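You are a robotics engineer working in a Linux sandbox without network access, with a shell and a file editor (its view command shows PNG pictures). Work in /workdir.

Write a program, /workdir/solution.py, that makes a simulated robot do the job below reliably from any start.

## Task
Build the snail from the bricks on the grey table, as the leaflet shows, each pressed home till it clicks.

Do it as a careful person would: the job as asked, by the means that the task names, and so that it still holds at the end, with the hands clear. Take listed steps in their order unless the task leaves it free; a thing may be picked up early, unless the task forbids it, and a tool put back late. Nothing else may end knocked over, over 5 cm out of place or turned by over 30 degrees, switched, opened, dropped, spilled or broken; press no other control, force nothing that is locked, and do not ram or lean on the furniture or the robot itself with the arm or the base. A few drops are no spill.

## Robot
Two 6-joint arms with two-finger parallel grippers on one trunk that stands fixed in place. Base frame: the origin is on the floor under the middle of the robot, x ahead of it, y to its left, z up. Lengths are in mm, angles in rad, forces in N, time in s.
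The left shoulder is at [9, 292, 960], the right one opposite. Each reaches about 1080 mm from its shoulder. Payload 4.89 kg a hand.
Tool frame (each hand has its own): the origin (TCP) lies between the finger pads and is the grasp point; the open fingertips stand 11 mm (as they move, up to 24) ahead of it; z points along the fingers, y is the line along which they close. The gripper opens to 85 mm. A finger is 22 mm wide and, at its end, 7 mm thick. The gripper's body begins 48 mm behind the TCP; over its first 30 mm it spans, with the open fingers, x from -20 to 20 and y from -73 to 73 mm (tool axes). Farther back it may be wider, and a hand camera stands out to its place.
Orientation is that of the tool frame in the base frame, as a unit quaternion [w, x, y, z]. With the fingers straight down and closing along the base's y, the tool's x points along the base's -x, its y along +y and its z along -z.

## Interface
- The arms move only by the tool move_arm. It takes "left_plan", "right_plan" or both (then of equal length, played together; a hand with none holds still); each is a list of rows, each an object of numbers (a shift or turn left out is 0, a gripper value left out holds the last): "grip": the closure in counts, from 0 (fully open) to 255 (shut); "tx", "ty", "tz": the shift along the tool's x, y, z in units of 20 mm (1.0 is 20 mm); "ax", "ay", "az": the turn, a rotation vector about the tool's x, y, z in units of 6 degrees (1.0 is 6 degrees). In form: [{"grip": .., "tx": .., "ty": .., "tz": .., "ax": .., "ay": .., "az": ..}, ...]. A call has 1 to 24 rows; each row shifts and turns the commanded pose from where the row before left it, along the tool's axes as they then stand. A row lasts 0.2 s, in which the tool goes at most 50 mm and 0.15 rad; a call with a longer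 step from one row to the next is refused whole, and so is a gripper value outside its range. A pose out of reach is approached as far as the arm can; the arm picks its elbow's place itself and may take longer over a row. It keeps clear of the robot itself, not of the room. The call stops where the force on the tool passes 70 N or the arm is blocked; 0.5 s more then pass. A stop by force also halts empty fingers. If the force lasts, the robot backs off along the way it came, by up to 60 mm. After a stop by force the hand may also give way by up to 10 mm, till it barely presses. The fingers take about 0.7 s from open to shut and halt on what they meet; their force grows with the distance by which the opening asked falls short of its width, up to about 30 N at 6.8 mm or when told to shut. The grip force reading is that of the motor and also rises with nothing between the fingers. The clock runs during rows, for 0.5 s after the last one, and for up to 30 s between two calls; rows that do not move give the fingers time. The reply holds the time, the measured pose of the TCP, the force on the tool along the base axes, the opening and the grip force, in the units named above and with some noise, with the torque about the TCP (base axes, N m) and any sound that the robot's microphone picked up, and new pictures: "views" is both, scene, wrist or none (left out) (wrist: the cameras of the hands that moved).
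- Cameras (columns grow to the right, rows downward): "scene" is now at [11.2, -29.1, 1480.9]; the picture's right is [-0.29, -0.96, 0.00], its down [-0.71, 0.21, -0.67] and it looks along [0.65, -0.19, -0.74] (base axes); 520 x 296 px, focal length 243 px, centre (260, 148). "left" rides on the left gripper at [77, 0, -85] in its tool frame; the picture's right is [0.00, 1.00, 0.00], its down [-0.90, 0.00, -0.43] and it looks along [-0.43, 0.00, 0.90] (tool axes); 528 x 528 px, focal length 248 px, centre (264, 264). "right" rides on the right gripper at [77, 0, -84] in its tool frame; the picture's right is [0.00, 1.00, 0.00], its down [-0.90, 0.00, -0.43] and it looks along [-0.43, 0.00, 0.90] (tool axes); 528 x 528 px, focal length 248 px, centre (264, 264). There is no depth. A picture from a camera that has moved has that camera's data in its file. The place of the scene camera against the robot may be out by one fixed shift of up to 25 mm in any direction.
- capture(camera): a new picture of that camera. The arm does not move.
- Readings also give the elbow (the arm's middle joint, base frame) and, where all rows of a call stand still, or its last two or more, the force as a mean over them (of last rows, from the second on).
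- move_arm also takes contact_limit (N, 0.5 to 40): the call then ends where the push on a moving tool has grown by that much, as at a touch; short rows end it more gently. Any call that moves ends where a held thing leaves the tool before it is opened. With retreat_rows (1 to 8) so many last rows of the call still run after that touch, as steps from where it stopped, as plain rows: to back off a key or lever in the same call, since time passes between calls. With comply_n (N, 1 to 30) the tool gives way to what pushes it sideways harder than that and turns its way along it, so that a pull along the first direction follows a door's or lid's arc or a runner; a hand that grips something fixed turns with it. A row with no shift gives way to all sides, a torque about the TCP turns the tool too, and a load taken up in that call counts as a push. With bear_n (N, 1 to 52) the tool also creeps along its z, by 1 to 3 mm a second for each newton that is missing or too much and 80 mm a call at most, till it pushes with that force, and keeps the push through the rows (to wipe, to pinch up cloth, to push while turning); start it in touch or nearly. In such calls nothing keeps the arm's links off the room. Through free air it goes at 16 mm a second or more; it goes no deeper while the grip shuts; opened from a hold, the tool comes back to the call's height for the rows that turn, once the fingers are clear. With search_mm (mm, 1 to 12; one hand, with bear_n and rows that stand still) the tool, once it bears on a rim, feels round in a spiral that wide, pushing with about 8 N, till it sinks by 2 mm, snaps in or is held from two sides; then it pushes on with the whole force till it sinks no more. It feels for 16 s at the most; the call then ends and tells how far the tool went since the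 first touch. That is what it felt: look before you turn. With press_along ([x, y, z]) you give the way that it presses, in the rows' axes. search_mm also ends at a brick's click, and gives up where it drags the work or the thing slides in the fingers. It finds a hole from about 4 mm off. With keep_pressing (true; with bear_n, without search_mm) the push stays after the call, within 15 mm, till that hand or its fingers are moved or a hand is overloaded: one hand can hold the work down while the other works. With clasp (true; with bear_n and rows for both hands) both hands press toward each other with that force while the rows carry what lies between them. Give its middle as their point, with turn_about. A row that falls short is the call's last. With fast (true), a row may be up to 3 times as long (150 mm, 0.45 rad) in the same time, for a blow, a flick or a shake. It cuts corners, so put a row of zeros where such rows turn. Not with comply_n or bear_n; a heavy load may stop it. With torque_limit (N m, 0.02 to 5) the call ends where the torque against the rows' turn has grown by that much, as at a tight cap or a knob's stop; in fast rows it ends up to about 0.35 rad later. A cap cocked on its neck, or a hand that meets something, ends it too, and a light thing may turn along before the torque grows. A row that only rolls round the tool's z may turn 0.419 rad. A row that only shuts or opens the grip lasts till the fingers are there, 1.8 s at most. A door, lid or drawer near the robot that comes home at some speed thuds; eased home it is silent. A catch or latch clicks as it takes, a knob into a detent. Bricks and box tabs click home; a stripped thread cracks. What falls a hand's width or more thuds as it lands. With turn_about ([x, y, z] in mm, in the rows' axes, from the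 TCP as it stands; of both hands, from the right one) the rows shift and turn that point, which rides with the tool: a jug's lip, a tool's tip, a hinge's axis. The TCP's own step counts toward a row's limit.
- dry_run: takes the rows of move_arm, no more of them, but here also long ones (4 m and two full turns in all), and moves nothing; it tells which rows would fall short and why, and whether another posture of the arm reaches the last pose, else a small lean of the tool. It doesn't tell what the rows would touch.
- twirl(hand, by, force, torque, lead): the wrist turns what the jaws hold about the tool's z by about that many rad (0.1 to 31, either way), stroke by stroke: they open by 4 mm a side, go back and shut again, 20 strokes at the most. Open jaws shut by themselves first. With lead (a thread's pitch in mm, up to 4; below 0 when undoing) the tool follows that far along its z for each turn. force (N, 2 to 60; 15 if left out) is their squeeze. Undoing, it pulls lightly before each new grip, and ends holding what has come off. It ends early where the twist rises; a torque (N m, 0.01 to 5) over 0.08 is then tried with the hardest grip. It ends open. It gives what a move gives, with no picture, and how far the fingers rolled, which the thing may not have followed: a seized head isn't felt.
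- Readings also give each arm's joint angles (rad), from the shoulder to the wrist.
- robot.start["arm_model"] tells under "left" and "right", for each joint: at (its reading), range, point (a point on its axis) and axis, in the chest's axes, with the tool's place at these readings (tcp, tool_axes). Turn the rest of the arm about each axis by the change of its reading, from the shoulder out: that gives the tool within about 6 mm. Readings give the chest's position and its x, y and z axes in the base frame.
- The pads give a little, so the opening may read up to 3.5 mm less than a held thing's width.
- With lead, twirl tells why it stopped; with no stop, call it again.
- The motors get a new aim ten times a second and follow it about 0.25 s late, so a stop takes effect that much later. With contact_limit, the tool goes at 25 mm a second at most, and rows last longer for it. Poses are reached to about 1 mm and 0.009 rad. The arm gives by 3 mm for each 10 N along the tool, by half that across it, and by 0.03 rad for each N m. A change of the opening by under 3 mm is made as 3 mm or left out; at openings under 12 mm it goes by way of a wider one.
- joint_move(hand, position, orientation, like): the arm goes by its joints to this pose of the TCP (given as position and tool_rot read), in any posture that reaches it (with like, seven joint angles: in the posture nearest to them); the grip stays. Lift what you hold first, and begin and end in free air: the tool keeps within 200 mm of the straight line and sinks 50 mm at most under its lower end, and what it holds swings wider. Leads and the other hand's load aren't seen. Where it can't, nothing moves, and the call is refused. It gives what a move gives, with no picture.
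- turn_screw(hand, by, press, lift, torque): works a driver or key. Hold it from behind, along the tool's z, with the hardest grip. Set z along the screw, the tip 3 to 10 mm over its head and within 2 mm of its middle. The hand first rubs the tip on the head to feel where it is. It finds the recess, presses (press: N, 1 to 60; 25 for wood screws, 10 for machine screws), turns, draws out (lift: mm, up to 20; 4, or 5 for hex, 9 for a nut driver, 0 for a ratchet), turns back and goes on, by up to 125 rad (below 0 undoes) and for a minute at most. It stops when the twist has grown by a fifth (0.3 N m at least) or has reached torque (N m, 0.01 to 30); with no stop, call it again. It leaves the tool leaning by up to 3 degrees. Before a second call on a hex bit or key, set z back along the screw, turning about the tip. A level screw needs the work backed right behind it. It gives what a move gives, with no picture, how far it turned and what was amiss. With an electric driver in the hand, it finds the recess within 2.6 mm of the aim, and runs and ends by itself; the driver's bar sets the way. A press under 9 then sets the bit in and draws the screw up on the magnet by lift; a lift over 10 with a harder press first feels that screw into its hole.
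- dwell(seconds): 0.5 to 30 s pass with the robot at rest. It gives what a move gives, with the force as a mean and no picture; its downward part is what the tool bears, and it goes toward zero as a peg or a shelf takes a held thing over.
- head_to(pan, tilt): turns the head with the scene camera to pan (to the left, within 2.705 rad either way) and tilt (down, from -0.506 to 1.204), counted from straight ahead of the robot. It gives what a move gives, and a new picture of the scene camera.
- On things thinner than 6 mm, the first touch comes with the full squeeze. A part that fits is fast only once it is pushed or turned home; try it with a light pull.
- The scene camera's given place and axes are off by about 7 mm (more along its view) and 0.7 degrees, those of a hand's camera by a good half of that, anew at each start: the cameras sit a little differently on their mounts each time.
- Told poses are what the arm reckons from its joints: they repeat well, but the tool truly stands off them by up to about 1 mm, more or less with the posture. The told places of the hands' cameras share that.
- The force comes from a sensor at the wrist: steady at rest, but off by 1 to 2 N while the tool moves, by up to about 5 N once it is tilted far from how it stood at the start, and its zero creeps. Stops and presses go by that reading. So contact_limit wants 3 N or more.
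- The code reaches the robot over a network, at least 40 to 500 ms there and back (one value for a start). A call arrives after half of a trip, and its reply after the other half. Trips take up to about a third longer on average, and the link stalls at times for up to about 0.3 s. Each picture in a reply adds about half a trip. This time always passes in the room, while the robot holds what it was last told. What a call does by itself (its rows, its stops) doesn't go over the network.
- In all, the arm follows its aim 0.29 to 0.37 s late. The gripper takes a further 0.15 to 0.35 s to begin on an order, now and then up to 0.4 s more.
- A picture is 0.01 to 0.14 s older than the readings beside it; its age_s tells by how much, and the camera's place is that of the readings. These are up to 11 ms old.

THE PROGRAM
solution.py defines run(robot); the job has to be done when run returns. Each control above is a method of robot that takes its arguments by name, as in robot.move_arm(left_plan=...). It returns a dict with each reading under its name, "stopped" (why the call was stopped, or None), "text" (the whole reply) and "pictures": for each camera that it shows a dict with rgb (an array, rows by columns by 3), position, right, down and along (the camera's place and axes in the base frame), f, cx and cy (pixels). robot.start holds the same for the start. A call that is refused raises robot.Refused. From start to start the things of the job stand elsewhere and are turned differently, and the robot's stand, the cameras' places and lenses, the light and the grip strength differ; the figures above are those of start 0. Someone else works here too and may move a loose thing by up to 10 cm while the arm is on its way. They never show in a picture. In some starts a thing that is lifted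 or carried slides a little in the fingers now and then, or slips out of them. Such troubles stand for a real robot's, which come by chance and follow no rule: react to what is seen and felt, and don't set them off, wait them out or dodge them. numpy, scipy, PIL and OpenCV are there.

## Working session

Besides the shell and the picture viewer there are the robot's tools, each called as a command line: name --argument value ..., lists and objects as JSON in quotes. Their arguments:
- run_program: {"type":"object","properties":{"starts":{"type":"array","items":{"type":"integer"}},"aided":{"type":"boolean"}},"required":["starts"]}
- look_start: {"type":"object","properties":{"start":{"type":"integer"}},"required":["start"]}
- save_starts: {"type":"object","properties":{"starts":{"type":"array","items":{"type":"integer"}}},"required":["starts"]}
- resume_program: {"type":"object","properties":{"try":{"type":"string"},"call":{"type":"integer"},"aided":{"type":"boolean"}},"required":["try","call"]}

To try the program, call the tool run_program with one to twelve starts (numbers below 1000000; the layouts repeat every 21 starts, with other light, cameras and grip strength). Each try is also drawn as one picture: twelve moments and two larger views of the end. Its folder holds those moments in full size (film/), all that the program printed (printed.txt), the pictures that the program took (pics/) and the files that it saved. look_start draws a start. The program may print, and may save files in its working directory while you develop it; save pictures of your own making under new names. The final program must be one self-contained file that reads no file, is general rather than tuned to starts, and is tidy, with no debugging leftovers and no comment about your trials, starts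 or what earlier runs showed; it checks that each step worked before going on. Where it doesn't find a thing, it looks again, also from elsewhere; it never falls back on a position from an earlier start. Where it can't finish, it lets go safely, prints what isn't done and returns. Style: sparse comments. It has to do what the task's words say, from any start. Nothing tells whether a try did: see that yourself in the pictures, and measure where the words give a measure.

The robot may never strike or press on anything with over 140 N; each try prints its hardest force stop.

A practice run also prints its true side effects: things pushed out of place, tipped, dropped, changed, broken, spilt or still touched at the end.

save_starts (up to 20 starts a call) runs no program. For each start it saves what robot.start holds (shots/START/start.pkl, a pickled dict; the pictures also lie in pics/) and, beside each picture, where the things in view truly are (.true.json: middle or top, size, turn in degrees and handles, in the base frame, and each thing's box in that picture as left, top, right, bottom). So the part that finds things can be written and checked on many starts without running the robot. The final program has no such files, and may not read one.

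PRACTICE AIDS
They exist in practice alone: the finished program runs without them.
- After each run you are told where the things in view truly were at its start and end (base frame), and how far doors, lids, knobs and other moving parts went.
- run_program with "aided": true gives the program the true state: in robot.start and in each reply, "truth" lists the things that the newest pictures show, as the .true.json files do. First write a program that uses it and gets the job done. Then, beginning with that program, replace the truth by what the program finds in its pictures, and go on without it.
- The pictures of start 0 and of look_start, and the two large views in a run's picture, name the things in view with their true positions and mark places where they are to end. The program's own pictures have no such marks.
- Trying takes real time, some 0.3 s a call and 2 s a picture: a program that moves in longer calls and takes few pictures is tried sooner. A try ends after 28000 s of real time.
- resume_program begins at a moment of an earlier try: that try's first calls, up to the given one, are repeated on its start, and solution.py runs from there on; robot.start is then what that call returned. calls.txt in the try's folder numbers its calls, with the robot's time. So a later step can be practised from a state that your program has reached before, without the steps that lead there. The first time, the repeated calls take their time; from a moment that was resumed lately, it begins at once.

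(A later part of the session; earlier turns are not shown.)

```bash
cd /workdir; cat src/f_build.py; cat dev/wrap.py dev/replay.py dev/truth.py
```

```text
# ---------------------------------------------------------------- building

OPENING, DEPTH = 46, 4.7


def backed(T, distance):
    return T @ frame(-UP * distance)


class Step:
    """One brick of the snail, with its seat in the plate's frame and its grips in its own."""

    def __init__(self, colour, kind, along, layer, spin, press):
        self.colour, self.kind, self.shape = colour, kind, SHAPES[kind]
        self.pose = flat(along, 0, THICK + layer * HIGH, spin)
        self.press = np.array([press, 0, HIGH + STUD])
        place = self.shape.middle + (max(press, 13 - self.shape.size[0] / 2), 0, fingertip(32) - DEPTH)
        self.grips = [tool_pose(place, yaw) for yaw in (0, np.pi)]

    def __str__(self):
        return f"{self.colour} {self.kind}"


class Builder(Worker):
    def __init__(self, robot, hand):
        super().__init__(robot, hand)
        self.steps = [Step(*entry) for entry in SNAIL]

    def prepare(self, target):
        self.first_plate(self.scout(target))
        for _ in range(5):
            try:
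                if self.calibrate(self.feel_level()):
                    self.search(lambda: not self.table.missing())
                    return
            except Mishap as mishap:
                print("again:", mishap)
            self.find_plate()
        raise GiveUp("the plate could not be measured")

    def seat_grips(self, step, plate):
        """The step's grips with which the hand has room at its seat."""
        skip = [*self.table.loose, *self.table.built]
        return [grip for grip in step.grips
                if self.slack([raised(plate @ step.pose @ grip, h) for h in (6, 45)], OPENING, skip) > 7]

    def workable(self, plate):
        return all(self.seat_grips(step, plate) for step in self.steps[len(self.table.built):])

    def move_plate(self):
        """Slides the plate to the nearest place where the hand has room and reach all over it."""
        table, shape = self.table, SHAPES["plate"]
        corners, options = apply(table.plate, shape.corners), []
        for drag in sorted(box(np.arange(-195, 200, 15), np.arange(-195, 200, 15), [0]), key=norm)[1:]:
            swept = planes_of(np.vstack([corners, corners + drag]) * (1, 1, 9) - UP * (8 * table.level + 20))
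            if (table.carries((corners + drag)[:, :2], 25).all() and len(options) < 25
                    and outside(table.leaflet.planes, corners + drag).min() > 20
                    and all(self.workable(frame(drag - unit(drag) * spare) @ table.plate) for spare in (15, 0))):
                in_way = [b for b in table.loose if outside(swept, apply(b.pose, b.shape.edge)).min() < 8]
                options.append((norm(drag) + 80 * len(in_way), drag, in_way, swept))
        if not options:
            raise GiveUp("there is no room for the plate")
        _, drag, in_way, swept = min(options, key=lambda option: option[0])
        if in_way:
            return self.relocate(in_way[0], swept)
        self.fingers_on_plate(drag)
        self.shift(raised(self.arm.aim, -5))
        self.shift(frame(drag) @ self.arm.aim, 10)
        table.plate = frame(drag) @ table.plate
        self.shift(raised(self.arm.aim, 45))
        self.find_plate()

    def plain_grasps(self, brick, step, grips):
        """Grasps from above that suit the seat, the least turning first."""
        arm, options = self.arm, []
        for grip, yaw in itertools.product(grips, np.arange(0, 6, brick.shape.symmetry)):
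            pose = brick.pose @ flat(0, 0, 0, yaw)
            T = pose @ grip
            room = self.slack([raised(T, h) for h in (0, 15, 40)], OPENING, [brick])
            if room > 2:
                now, there, seat = (arm.posture(P)[2] for P in (arm.aim, T, self.table.plate @ step.pose @ grip))
                options.append((abs(there - now) + abs(seat - there) - room, T, inv(T) @ pose))
        return [option[1:] for option in sorted(options, key=lambda option: option[0])]

    def any_grasps(self, brick):
        """All clear grasps, the plainest first: tool pose, the brick's pose in the hand, width and opening."""
        shape, options = brick.shape, []
        middle = apply(brick.pose, shape.middle - (2.6 * (brick.kind == "slope"), 0, 0))
        for axis, side in itertools.product(range(3), (1, -1)):
            across, width = brick.pose[:3, axis] * side, shape.size[axis] + STUD * (axis == 2)
            if abs(across[2]) > 0.3 or axis == 2:
                continue
            yaw, wedge = np.arctan2(-across[0], across[1]), brick.kind == "slope" and axis == 0
            for pitch, skew, depth in itertools.product(np.arange(-7, 8) * 0.14, (0, -0.2, 0.2, -0.4, 0.4),
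                                                        (DEPTH + 4 * wedge, 1.5, -1.5)):
                square, T = (backed(tool_pose(middle, yaw + s, pitch), fingertip(width) - depth) for s in (0, skew))
                cost = abs(pitch) + 0.3 * (pitch > 0) + 2 * abs(skew) - depth / 15 + width / 100 + 2 * wedge
                opening = min(width / np.cos(skew) + 22 * abs(skew) + 14, 85)
                options.append((cost, T, inv(square) @ brick.pose, width, opening))
        for _, T, hold, width, opening in sorted(options, key=lambda option: option[0]):
            if all(self.slack([backed(T, d) for d in (0, 15, 40)], gap, [brick]) > 2 for gap in (width, opening)):
                yield T, hold, width, opening

    def take(self, brick, T, hold, width=32, opening=OPENING):
        arm, table, planned = self.arm, self.table, brick.pose
        self.travel(backed(T, 38), gap=opening, look=True)
        if self.see() is not brick.seen:
            if brick in table.loose and self.look_at(brick.middle, 190):
                if self.see() is not brick.seen and brick in table.loose:
                    table.loose.remove(brick)
            if brick not in table.loose:
                raise Mishap(f"the {brick.colour} {brick.kind} is not where it was")
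            self.travel(backed(T, 38), gap=opening)
        T = brick.pose @ inv(planned) @ T
        if self.slack([T], opening, [brick]) < 1:
            raise Mishap("no room for the fingers")
        self.shift(backed(T, 20))
        if self.shift(T, 4, contact_limit=5):
            self.shift(backed(T, 40))
            raise Mishap("the fingers met something")
        self.grasp(brick, hold, width)
        table.loose.remove(brick)
        self.shift(raised(arm.aim, 38), 20)

    def grasp(self, brick, hold, width):
        arm = self.arm
        arm.grip(0)
        if abs(arm.gap - width) > 3.5:
            arm.grip(min(width + 20, 85))
            self.shift(backed(arm.aim, 40))
            raise Mishap(f"the grip missed the {brick.colour} {brick.kind}")
        self.held, self.hold = brick, inv(arm.pose) @ arm.aim @ hold

    def release(self, gap=OPENING):
        self.held = None
        self.arm.grip(gap)

    def free_spots(self, brick, keep_off):
        table, radius = self.table, norm(brick.shape.size[:2]) / 2
        spots = apply(table.leaflet.foot, box(np.arange(-700, 701, 20), np.arange(-400, 101, 20), [3]))
        spots = spots[table.carries(spots[:, :2]) & (abs(norm(spots - self.arm.base) - 700) < 200)]
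        things = [(b.shape, b.pose) for b in table.loose if b is not brick] + [(SHAPES["plate"], table.plate)]
        room = [outside(shape.planes, apply(inv(T), spots)) for shape, T in things]
        room += [outside(planes, spots) - 20 for planes in (table.leaflet.planes, *keep_off)]
        room = np.min(room, axis=0) - radius
        cost = norm(spots - brick.middle) - 12 * room.clip(max=30)
        return [spots[k] - UP * 3 for k in np.argsort(cost) if room[k] > 6][:12]

    def relocate(self, brick, *keep_off):
        """Carries a brick to a free place where it can be taken from above."""
        table = self.table
        step = next((s for s in self.steps[len(table.built):] if str(s) == f"{brick.colour} {brick.kind}"), None)
        grips, spots = self.seat_grips(step, table.plate) or step.grips, self.free_spots(brick, keep_off)
        for T, hold, width, opening in itertools.islice(self.any_grasps(brick), 40):
            for spot, change in itertools.product(spots, sorted(np.arange(-5, 7) * np.pi / 6, key=abs)):
                pose = flat(*spot, yaw_of(brick.pose) + change)
                down, old = pose @ inv(hold), brick.pose
                if self.slack([down, raised(down, 30), backed(down, 40)], opening, [brick]) > 2:
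                    brick.pose = pose
                    fit = self.plain_grasps(brick, step, grips)
                    brick.pose = old
                    if fit:
                        self.take(brick, T, hold, width, opening)
                        return self.set_down(pose, width)
        raise GiveUp(f"the {brick.colour} {brick.kind} cannot be taken")

    def set_down(self, pose, width):
        arm, brick = self.arm, self.held
        self.travel(raised(pose @ inv(self.hold), 38), look=True)
        self.check_hold(self.view())
        down = pose @ inv(self.hold)
        self.shift(raised(down, 8))
        self.shift(raised(down, -5), 1.5, contact_limit=3)
        self.release(min(width + 14, 85))
        brick.pose = pose
        self.table.add(brick)
        self.shift(backed(arm.aim, 40), look=True)
        self.see()

    def check_hold(self, view, reaches=(5, 3, 1.5, 1), depth=1.5):
        """Measures how the brick sits between the fingers."""
        arm, brick = self.arm, self.held
        sigma = (3, 1.5, depth, 0.01, 0.1, 0.15 if brick.kind == "round" else 0.015)
        T = arm.pose @ self.hold
        fit = Fit(view, brick.shape, T, sigma, self.table.structure(), reaches, frame(T[:3, 3], arm.pose[:3, :3]))
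        if fit.stud_share < 0.7 or fit.edge_share < 0.4:
            return False
        self.hold = inv(arm.pose) @ fit.T
        return True

    def hover(self, step, height, aside=0.0):
        return self.table.plate @ frame([aside, 0, height]) @ step.pose @ inv(self.hold)

    def offset(self, step, pose):
        """A brick's pose against its seat: the shift in the base axes, and the worst miss of its corners."""
        seat = self.table.plate @ step.pose
        corners = step.shape.corners[step.shape.corners[:, 2] == 0]
        misses = apply(pose, corners) - apply(seat, corners)
        return misses.mean(0), norm(misses[:, :2]).max()

    def sight(self):
        """One picture for both the held brick and the plate."""
        view = self.view()
        if not self.check_hold(view):
            raise Mishap("the brick has shifted in the fingers")
        self.table.update(view, [(self.held.shape, self.arm.pose @ self.hold)])
        if not self.table.plate_seen:
            raise Mishap("the plate has moved")

    def align(self, step):
        """Brings the held brick just over its studs, keeping off a neighbour on the way down."""
        arm, table = self.arm, self.table
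        beside = [part.pose[0, 3] for part in table.built if part.pose[2, 3] == step.pose[2, 3]]
        aside = 2 * np.sign(step.pose[0, 3] - beside[0]) if beside else 0
        for _ in range(4):
            self.travel(self.hover(step, 34, aside), look=True)
            self.sight()
            if self.offset(step, arm.pose @ self.hold)[1] < 12:
                break
        self.shift(self.hover(step, 28, aside))
        if self.shift(self.hover(step, 8, aside), 4, contact_limit=5, look=True):
            raise Mishap("the brick met something on its way down")

    def centre(self, step):
        arm = self.arm
        self.sight()
        self.shift(self.hover(step, 6.5))
        for _ in range(3):
            miss = self.offset(step, arm.pose @ self.hold)[0] * (1, 1, 0)
            if abs(miss).max() < 0.55:
                break
            self.shift(frame(-np.round(miss * 0.95)) @ arm.aim)

    def measure(self, step, pose):
        """Where a brick lies that rests on its seat or on the studs there."""
        view, seat = self.view(), self.table.plate @ step.pose
        fit = Fit(view, step.shape, frame([*pose[:2, 3], seat[2, 3] + 2], pose[:3, :3]), (2, 2, 3, 0.03, 0.03, 0.05),
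                  self.table.structure())
        self.table.update(view, [(step.shape, fit.T)])
        return fit.T if fit.stud_share > 0.7 and self.table.plate_seen else None

    def clicked(self):
        return "click" in str(self.arm.reply.get("heard"))

    def press_top(self, step):
        """Presses on the studs with shut fingers; returns whether it clicked."""
        arm = self.arm
        top = frame(apply(self.table.plate @ step.pose, step.press) + UP * fingertip(0), arm.aim[:3, :3])
        self.shift(raised(top, 16))
        arm.grip(0)
        self.shift(raised(top, -26), 2.5, contact_limit=38)
        clicked = self.clicked()
        self.shift(raised(top, 12))
        self.shift(raised(top, 12), gap=OPENING, look=True)
        return clicked

    def seat(self, step):
        """Presses the held brick home, in the fingers or else from above."""
        arm, table, brick = self.arm, self.table, self.held
        self.align(step)
        for _ in range(5):
            self.centre(step)
            print("   hover", self.offset(step, arm.pose @ self.hold))  #DEV
            self.shift(raised(arm.aim, -16), 1.5, contact_limit=14, look=True)
            clicked, pose = self.clicked(), self.measure(step, arm.pose @ self.hold)
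            if pose is not None:
                self.hold = inv(arm.pose) @ pose
                shift, miss = self.offset(step, pose)
                print("   pressed", clicked, shift, round(miss, 2))  #DEV
                if clicked or shift[2] < 2.5 or miss < 0.9:
                    self.release()
                    if not (clicked and shift[2] < 1.2):
                        clicked, pose = self.press_top(step), self.measure(step, pose)
                        print("   top", clicked, pose is not None and self.offset(step, pose))  #DEV
                        if pose is None:
                            raise Mishap(f"the {step} left its seat")
                    if self.offset(step, pose)[0][2] < 1.2:
                        table.built.append(step)
                        return self.shift(raised(arm.aim, 28))
                    self.shift(pose @ inv(self.hold), 8)
                    self.grasp(brick, self.hold, 32)
            self.shift(raised(arm.pose, 6), look=True)
        raise Mishap(f"the {step} did not go home")

    def advance(self):
        """Does the next thing that the next brick needs."""
        table = self.table
        step = self.steps[len(table.built)]

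        def bricks():
            return [brick for brick in table.loose if (brick.colour, brick.kind) == (step.colour, step.kind)]

        if not self.workable(table.plate):
            print("move plate")  #DEV
            return self.move_plate()
        if not self.search(bricks, table.lost_at):
            raise GiveUp(f"the {step} was not found")
        grips = self.seat_grips(step, table.plate)
        for brick in sorted(bricks(), key=lambda b: norm(b.middle - table.plate[:3, 3])):
            for T, hold in self.plain_grasps(brick, step, grips)[:1]:
                print("take", step, self.arm.reply["time_s"])  #DEV
                self.take(brick, T, hold)
                return self.seat(step)
        print("relocate", step)  #DEV
        self.relocate(min(bricks(), key=lambda b: norm(b.middle - self.arm.base)))

    def recover(self):
        if self.held:
            self.shift(raised(self.arm.pose, 30))
            spots = self.free_spots(self.held, [])
            self.set_down(flat(*spots[0], yaw_of(self.arm.pose @ self.hold)), self.arm.gap)
        if not self.table.plate_seen:
            self.find_plate()

    def build(self):
        for _ in range(40):
            try:
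                self.advance()
            except Mishap as mishap:
                print("again:", mishap)
                self.recover()
            if len(self.table.built) == len(self.steps):
                return


def find_work(robot):
    """Roughly where the green plate lies, from the head's camera."""
    reply = robot.start
    for pan in (None, -0.7, 0.7, 0):
        if pan is not None:
            reply = robot.head_to(pan=pan, tilt=0.8)
        view = View(reply["pictures"]["scene"])
        _, _, stats, middles = cv2.connectedComponentsWithStats(np.uint8(view.colour == COLOURS.index("green")))
        places, areas = view.on_level(middles[1:], 750), stats[1:, cv2.CC_STAT_AREA]
        areas = areas * (norm(places[:, :2]) < 1300)
        if len(areas) and areas.max() > 40:
            places = places[areas > 0.4 * areas.max()]
            return places[norm(places[:, :2]).argmin()]
    raise GiveUp("the plate was not found")


def run(robot):
    target = find_work(robot)
    hand, idle = ("left", "right") if target[1] > 0 else ("right", "left")
    other = Arm(robot, idle)
    other.go(frame([330, np.sign(other.base[1]) * 130, 1250], other.pose[:3, :3]))
    builder = Builder(robot, hand)
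    builder.prepare(target)
    t = builder.table; print('level', round(t.level, 2), 'mount', builder.mount[:3, 3], 'leaflet', len(builder.sheet_views[1][0]), t.leaflet.foot[:3, 3], np.degrees(yaw_of(t.leaflet.foot)).round(1), t.leaflet.printed.round(), np.degrees(np.arcsin(t.leaflet.face[2, 2])).round(1), t.missing(), builder.arm.reply['time_s'])  #DEV
    builder.build()
    builder.shift(raised(builder.arm.aim, 60), look=True)


import pickle as _pickle, time as _time
np.set_printoptions(precision=2, suppress=True, linewidth=200)
class _Rec:
    def __init__(self, robot):
        self._r, self.start, self.Refused, self.log, self.truth = robot, robot.start, robot.Refused, [], {}
        self._add('start', {}, robot.start)
    def _add(self, name, kw, r):
        d = dict(r); d.pop('text', None)
        if d.get('pictures'): d['pictures'] = {c: {k: (v if k != 'rgb' else None) for k, v in p.items()} for c, p in d['pictures'].items()}
        self.log.append((name, kw, d))
    def __getattr__(self, name):
        def f(**kw):
            r = getattr(self._r, name)(**kw); self._add(name, kw, r); return r
        return f
_run = run
def run(robot):
    rec = _Rec(robot)
    try: _run(rec)
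    finally: _pickle.dump(rec.log, open('log.pkl', 'wb'))
"""python dev/replay.py RUN [stop_call]: replays the try's own solution.py (or CUR=1: the current one) on its replies."""
import sys, os, pickle, glob, cv2, numpy as np
sys.path[:0]=['/workdir','/workdir/dev']
class End(Exception): pass
def loadlog(run):
    d=glob.glob(f'/workdir/runs/{int(run):03d}_*')[0]; log=pickle.load(open(d+'/log.pkl','rb'))
    files={c:sorted(glob.glob(f'{d}/pics/*_{c}.png'),key=lambda f:int(os.path.basename(f).split('_')[0])) for c in('left','right','scene')}
    for n,k,r in log:
        for c,p in (r.get('pictures') or {}).items(): p['file']=files[c].pop(0)
    return d,log
def rgb(r):
    for p in (r.get('pictures') or {}).values():
        if p['rgb'] is None: p['rgb']=cv2.imread(p['file'])[:,:,::-1].copy()
    return r
class Robot:
    class Refused(Exception): pass
    def __init__(s,log,stop=10**9): s.log,s.k,s.stop=log,0,stop; s.start=rgb(log[0][2])
    def __getattr__(s,name):
        def f(**kw):
            s.k+=1
            if s.k>=len(s.log) or s.k>s.stop: raise End()
            n,k,r=s.log[s.k]
            if n!=name or set(k)!=set(kw): print('DIVERGED at',s.k,n,name); raise End()
            return rgb(r)
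        return f
def play(run,stop=10**9,cur=False,patch=None):
    d,log=loadlog(run); src=open('/workdir/solution.py' if cur else d+'/solution.py').read().split('import pickle as _pickle')[0]
    G={}; exec(compile(src,'sol','exec'),G); np.set_printoptions(precision=2,suppress=True,linewidth=200)
    init=G['Builder'].__init__
    def i2(self,*a): init(self,*a); G['B']=self
    G['Builder'].__init__=i2; G['rob']=Robot(log,stop)
    if patch: patch(G)
    try: G['run'](G['rob'])
    except End: pass
    except Exception as e: print('EXC',repr(e))
    return G
def calls(run,a=0,b=10**9):
    d,log=loadlog(run)
    for i,(n,k,r) in list(enumerate(log))[a:b]:
        if n=='start': continue
        h='left' if 'left_plan' in k else 'right'; rows=k.get(h+'_plan',[]); o={x:y for x,y in k.items() if 'plan' not in x and x!='views'}
        g=[x['grip'] for x in rows if 'grip' in x]
        print(i,n[:4],len(rows),*(['g',g[0]] if g else []),*o.values(),r.get(h+'_position'),r.get(h+'_finger_gap'),r.get(h+'_wrist_force'),r.get('heard') or '',(r.get('stopped') or '')[20:70],'PIC' if r.get('pictures') else '')
def pics(run,ks,out='/workdir/pics/m1.png',cols=3,scale=1,crop=None):
    from mont import mont
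    d,log=loadlog(run); ims=[cv2.imread(list(log[k][2]['pictures'].values())[-1]['file']) for k in ks]
    if crop: ims=[i[crop[1]:crop[3],crop[0]:crop[2]] for i in ims]
    mont(ims,out,cols,scale,[str(k) for k in ks])
def draw(v,fits,c=None,half=80,k=4):
    im=v.rgb[:,:,::-1].astype(np.uint8).copy(); im[v.free==0,2]+=40
    im=cv2.resize(im,None,fx=k,fy=k,interpolation=cv2.INTER_CUBIC)
    P=lambda p:tuple(((np.array(p)+0.5)*k-0.5).round().astype(int).tolist())
    for f in fits:
        pts,nr,px,st,e,s=f.dbg
        for p,q,s_ in zip(v.project(pts@f.T[:3,:3].T+f.T[:3,3]),px,st):
            cv2.circle(im,P(p),1,(255,255,0),-1)
            if s_: cv2.circle(im,P(q),1,(0,0,255),-1)
        for p in f.pixels: cv2.circle(im,P(p),2,(0,255,255),-1)
    if c is None: return im
    a=np.clip(np.array(P(c))-half*k,0,528*k-2*half*k); return im[a[1]:a[1]+2*half*k,a[0]:a[0]+2*half*k]
def spy(G):
    """records every Fit in G['fits'] as (call, view, shape name, fit)"""
    G['fits']=[]; init=G['Fit'].__init__; names={id(s):n for n,s in G['SHAPES'].items()}
    def i2(self,view,shape,*a,**k): init(self,view,shape,*a,**k); G['fits'].append((G['rob'].k,view,names.get(id(shape)),self)); del G['fits'][:-150]
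    G['Fit'].__init__=i2
if __name__=='__main__':
    a=sys.argv
    if a[1]=='calls': calls(a[2],*map(int,a[3:]))
    elif a[1]=='pics': pics(a[2],[int(x) for x in a[3:]])
    else: play(a[1],*map(int,a[2:]),cur=bool(os.environ.get('CUR')))
import json, pickle, numpy as np
def things(s):
    T={}
    for c in ['scene','left','right']:
        d=json.load(open(f'/workdir/shots/{s}/pics/000_{c}.true.json'))
        for t in d['things']:
            T[t['name']+str(t['centre'])]=t
    return list(T.values())
def start(s): return pickle.load(open(f'/workdir/shots/{s}/start.pkl','rb'))
def short(n): return n.replace('two-by-two','22').replace('two-by-three','23').replace('two-by-four','24').replace(' brick','').replace('yellow ','Y').replace('blue ','B').replace('red ','R').replace('pink ','P').replace(' sloped','s').replace('white round','W').replace('green base plate','PL').replace('snail leaflet','LF')
```

```bash
cd /workdir; ls runs runs/008_* runs/008_*/film | head -60; cat runs/008_*/printed.txt; python dev/replay.py calls 8 0 200; ls pics; cat dev/mont.py
```

```text
runs:
002_start1
003_start2
004_start0
005_start2
006_start4
007_start4
008_start4

runs/008_start4:
calls.txt
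film
film.png
log.pkl
pics
printed.txt
solution.py

runs/008_start4/film:
00_0s.png
01_12s.png
02_29s.png
03_43s.png
04_57s.png
05_69s.png
06_75s.png
07_85s.png
08_97s.png
09_109s.png
10_124s.png
11_134s.png
level 740.05 mount [-1.06  3.64 -2.59] leaflet 54 [ 937.03 -286.48  740.05] -45.2 139.0 16.0 [] 56.9
take yellow 2x4 56.9
   hover (array([-0.14, -0.45,  7.  ]), np.float64(0.6525352570228965))
   pressed False [ 0.44 -0.07  3.24] 0.53
   top True (array([ 0.67, -0.14,  0.47]), np.float64(0.7672493236167782))
take yellow slope 89.2
   hover (array([-0.02, -0.18,  5.75]), np.float64(0.34891876970019453))
again: the brick has shifted in the fingers
Traceback (most recent call last):
  File "solution.py", line 1292, in build
    self.advance()
    ~~~~~~~~~~~~^^
  File "solution.py", line 1277, in advance
    return self.seat(step)
           ~~~~~~~~~^^^^^^
  File "solution.py", line 1236, in seat
    self.centre(step)
    ~~~~~~~~~~~^^^^^^
  File "solution.py", line 1200, in centre
    self.sight()
    ~~~~~~~~~~^^
  File "solution.py", line 1179, in sight
    raise Mishap("the brick has shifted in the fingers")
<run_path>.Mishap: the brick has shifted in the fingers

During handling of the above exception, another exception occurred:

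Traceback (most recent call last):
  File "solution.py", line 1345, in run
    try: _run(rec)
         ~~~~^^^^^
  File "solution.py", line 1324, in run
    builder.build()
    ~~~~~~~~~~~~~^^
  File "solution.py", line 1295, in build
    self.recover()
    ~~~~~~~~~~~~^^
  File "solution.py", line 1287, in recover
    self.find_plate()
    ~~~~~~~~~~~~~~~^^
  File "solution.py", line 896, in find_plate
    raise GiveUp("the plate was not found")
<run_path>.GiveUp: the plate was not found
1 move 7 [329.6, 130.7, 1249.8] 85.3 [-0.8, 0.7, 0.4]   
2 move 6 [571.4, -534.3, 1088.0] 85.3 [-0.3, -0.8, -0.8]   PIC
3 move 4 [522.7, -446.9, 1088.3] 85.3 [0.0, -1.0, -0.7]   PIC
4 move 12 g 0 [845.7, -282.7, 856.4] 85.3 [-0.1, -0.3, 0.1]   PIC
5 move 3 g 255 [820.6, -326.8, 806.3] 0.0 [-0.4, 0.0, 0.4]   PIC
6 move 1 [820.7, -327.1, 783.5] 0.0 [-0.1, 0.0, 0.6]   
7 move 15 4 [820.7, -326.7, 774.7] 0.0 [0.5, -0.6, 0.5]  ight hand): the force on the tool changed by as mu 
8 move 1 [820.7, -327.0, 814.4] 0.0 [-0.2, 0.1, 0.1]   
9 move 7 g 0 [846.5, -298.7, 824.5] 85.3 [-0.4, -0.4, 0.3]   PIC
10 move 3 g 0 [897.2, -343.3, 849.8] 85.3 [0.1, -0.3, -0.1]   PIC
11 move 12 g 0 [818.4, -275.0, 829.7] 85.3 [0.2, -0.6, 0.0]   PIC
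12 move 23 g 0 [831.2, -378.6, 829.5] 85.3 [0.0, 0.1, 0.0]   PIC
13 move 3 g 0 [847.7, -431.3, 873.0] 85.3 [-0.2, -0.2, 0.0]   PIC
14 move 5 g 0 [943.4, -550.9, 873.4] 85.3 [0.0, -0.1, -0.1]   PIC
15 move 9 g 0 [1001.1, -629.4, 858.7] 85.3 [-0.5, -0.6, -0.7]   PIC
16 move 13 g 0 [683.8, -296.3, 873.1] 85.3 [-0.3, -0.2, 0.4]   PIC
17 move 6 g 0 [564.2, -175.2, 873.7] 85.3 [0.0, -0.2, -0.2]   PIC
18 move 5 g 0 [465.3, -68.4, 873.9] 85.3 [0.4, -0.2, 0.4]   PIC
19 move 24 g 0 [456.3, 5.5, 849.8] 85.3 [0.3, -0.1, 0.3]   
20 move 6 [454.6, 21.0, 844.4] 85.3 [-0.1, -0.2, 0.2]   PIC
21 move 6 g 0 [574.1, -100.3, 844.4] 85.3 [-0.2, -0.3, 0.0]   PIC
22 move 6 g 0 [693.9, -221.4, 844.3] 85.3 [-0.1, 0.3, 0.3]   PIC
23 move 8 g 117 [702.1, -367.3, 809.5] 46.0 [0.1, 0.0, 0.0]   PIC
24 move 1 [702.3, -367.2, 791.2] 46.0 [0.2, -0.2, 0.4]   
25 move 6 5 [702.4, -367.4, 771.7] 46.0 [0.0, -0.3, 0.2]   
26 move 1 g 255 [702.3, -367.4, 771.7] 31.5 [0.3, -0.1, 0.7]   
27 move 2 [702.4, -367.2, 810.0] 31.5 [0.3, -0.4, 0.2]   
28 move 11 [811.6, -316.4, 812.1] 31.5 [-0.2, 0.0, 0.0]   PIC
29 move 1 [812.9, -317.5, 806.7] 31.5 [0.1, -0.1, 0.3]   
30 move 7 5 [813.0, -317.3, 787.2] 31.5 [0.2, -0.3, 0.0]   PIC
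31 move 1 [813.1, -316.6, 785.2] 31.5 [0.1, -0.6, 0.1]   
32 move 1 [812.1, -316.2, 785.1] 31.5 [-0.1, -0.2, 0.3]   
33 move 12 14 [812.3, -315.7, 781.3] 31.5 [0.3, -0.3, 0.9]  ight hand): the force on the tool changed by as mu PIC
34 move 1 g 117 [812.2, -315.7, 781.5] 45.6 [0.3, 0.0, 0.2]   
35 move 1 [810.2, -316.3, 809.9] 45.6 [-0.2, -0.3, 0.1]   
36 move 1 g 255 [810.2, -316.5, 809.9] 0.0 [-0.1, 0.3, -0.2]   
37 move 17 38 [810.5, -315.7, 794.1] 0.0 [-1.1, -0.3, 3.7] click ight hand): the force on the tool changed by as mu 
38 move 1 [809.6, -315.8, 804.7] 0.0 [0.2, 0.2, -0.2]   
39 move 2 g 117 [809.7, -315.8, 804.8] 45.6 [-0.1, -0.1, -0.4]   PIC
40 move 1 [809.1, -316.0, 833.0] 45.6 [0.0, -0.1, 0.0]   
41 move 7 g 117 [579.0, -257.5, 806.9] 45.6 [0.5, -0.4, -0.2]   PIC
42 move 1 [579.0, -257.4, 789.7] 45.6 [-0.2, 0.0, 0.1]   
43 move 6 5 [579.3, -257.8, 769.2] 45.6 [0.1, -0.1, 0.3]   
44 move 1 g 255 [579.3, -257.8, 769.2] 31.5 [-0.1, 0.0, 0.6]   
45 move 2 [579.5, -257.7, 807.2] 31.5 [0.6, -0.5, 0.2]   
46 move 6 [771.5, -288.1, 808.6] 31.5 [-0.5, -0.4, 0.4]   PIC
47 move 1 [773.3, -285.4, 802.5] 31.5 [-0.1, -0.3, 0.0]   
48 move 7 5 [772.4, -285.2, 782.5] 31.5 [-0.1, 0.1, 0.2]   PIC
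49 move 1 [774.5, -286.9, 781.6] 31.5 [0.0, 0.1, 0.1]   
50 move 1 [775.3, -287.0, 781.7] 31.5 [-0.2, -0.3, 0.0]   
51 move 12 14 [775.7, -286.8, 775.7] 31.5 [0.3, -0.4, 0.4] click ight hand): the force on the tool changed by as mu PIC
52 move 2 [775.2, -286.7, 781.2] 31.5 [0.2, -0.1, -0.7]   PIC
53 move 1 [774.4, -286.6, 810.6] 31.5 [-0.1, 0.1, -0.8]   
54 move 7 [571.8, -228.8, 806.4] 31.5 [0.6, -0.2, -1.0]   PIC
55 move 1 [573.1, -228.0, 787.6] 31.5 [-3.7, 0.2, 27.3] pop  
56 move 9 3 [572.5, -228.3, 788.0] 31.5 [0.3, 0.1, 2.1]  ght hand): the force on the tool changed by as muc 
57 move 1 g 118 [571.2, -229.1, 787.7] 46.0 [-0.3, -0.2, 1.6]   
58 move 2 [571.6, -228.5, 826.9] 46.0 [0.0, -0.2, -0.2]   PIC
59 move 7 g 0 [786.5, -296.0, 865.1] 85.3 [-0.2, 0.3, 0.3]   PIC
60 move 5 g 0 [680.7, -235.3, 865.6] 85.3 [0.3, -0.4, 0.2]   PIC
61 move 6 g 0 [559.8, -115.3, 867.2] 85.3 [0.6, -0.2, 0.2]   PIC
62 move 6 g 0 [430.3, -18.2, 868.2] 85.3 [0.2, -0.1, -0.1]   PIC
63 move 14 g 0 [801.2, -355.5, 864.2] 85.3 [0.2, -0.2, 0.2]   PIC
64 move 6 g 0 [920.8, -475.9, 863.1] 85.3 [0.2, 0.1, 0.2]   PIC
65 move 5 g 0 [1011.0, -590.4, 848.0] 85.3 [-0.1, -0.2, -0.4]   PIC
layouts.png
leaf0.png
leaf1.png
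leaf2.png
leaf3.png
leaf4.png
leaf5.png
leaf6.png
m1.png
m2.png
scenes.png
import sys, pickle, cv2, numpy as np
def load(f):
    if f.endswith('.pkl'):
        r=pickle.load(open(f,'rb')); p=r['pictures']; return p['right' if 'right' in p else 'left']['rgb'][:,:,::-1].copy()
    return cv2.imread(f)
def mont(ims,out,cols=3,scale=1,names=None):
    ims=[cv2.resize(i,None,fx=scale,fy=scale,interpolation=cv2.INTER_CUBIC) if scale!=1 else i.copy() for i in ims]
    H=max(i.shape[0] for i in ims);W=max(i.shape[1] for i in ims)
    M=np.zeros((H*((len(ims)+cols-1)//cols),W*cols,3),np.uint8)
    for k,i in enumerate(ims):
        if names: cv2.putText(i,names[k],(3,14),0,0.45,(0,255,255),1)
        M[k//cols*H:k//cols*H+i.shape[0],k%cols*W:k%cols*W+i.shape[1]]=i
    cv2.imwrite(out,M)
if __name__=='__main__':
    out=sys.argv[1];cols=int(sys.argv[2]);sc=float(sys.argv[3]);fs=sys.argv[4:]
    mont([load(f) for f in fs],out,cols,sc,[f.split('/')[-1][:30] for f in fs])
```

View /workdir/start0/pics/000_scene.png

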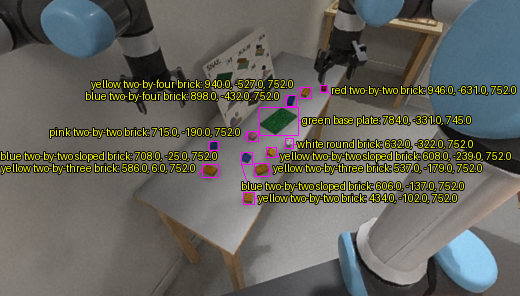

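```bash
cd /workdir; python -c "
import cv2
for i in range(7):
    print(i, cv2.imread(f'pics/leaf{i}.png').shape)
print(cv2.imread('pics/layouts.png').shape)
"; python dev/replay.py pics 8 2 3 28 30 33 39 46 48 51
```

```text
0 (1267, 1267, 3)
1 (1267, 1267, 3)
2 (1267, 1267, 3)
3 (1267, 1267, 3)
4 (1267, 1267, 3)
5 (1267, 1267, 3)
6 (1267, 1267, 3)
(1650, 1600, 3)
```

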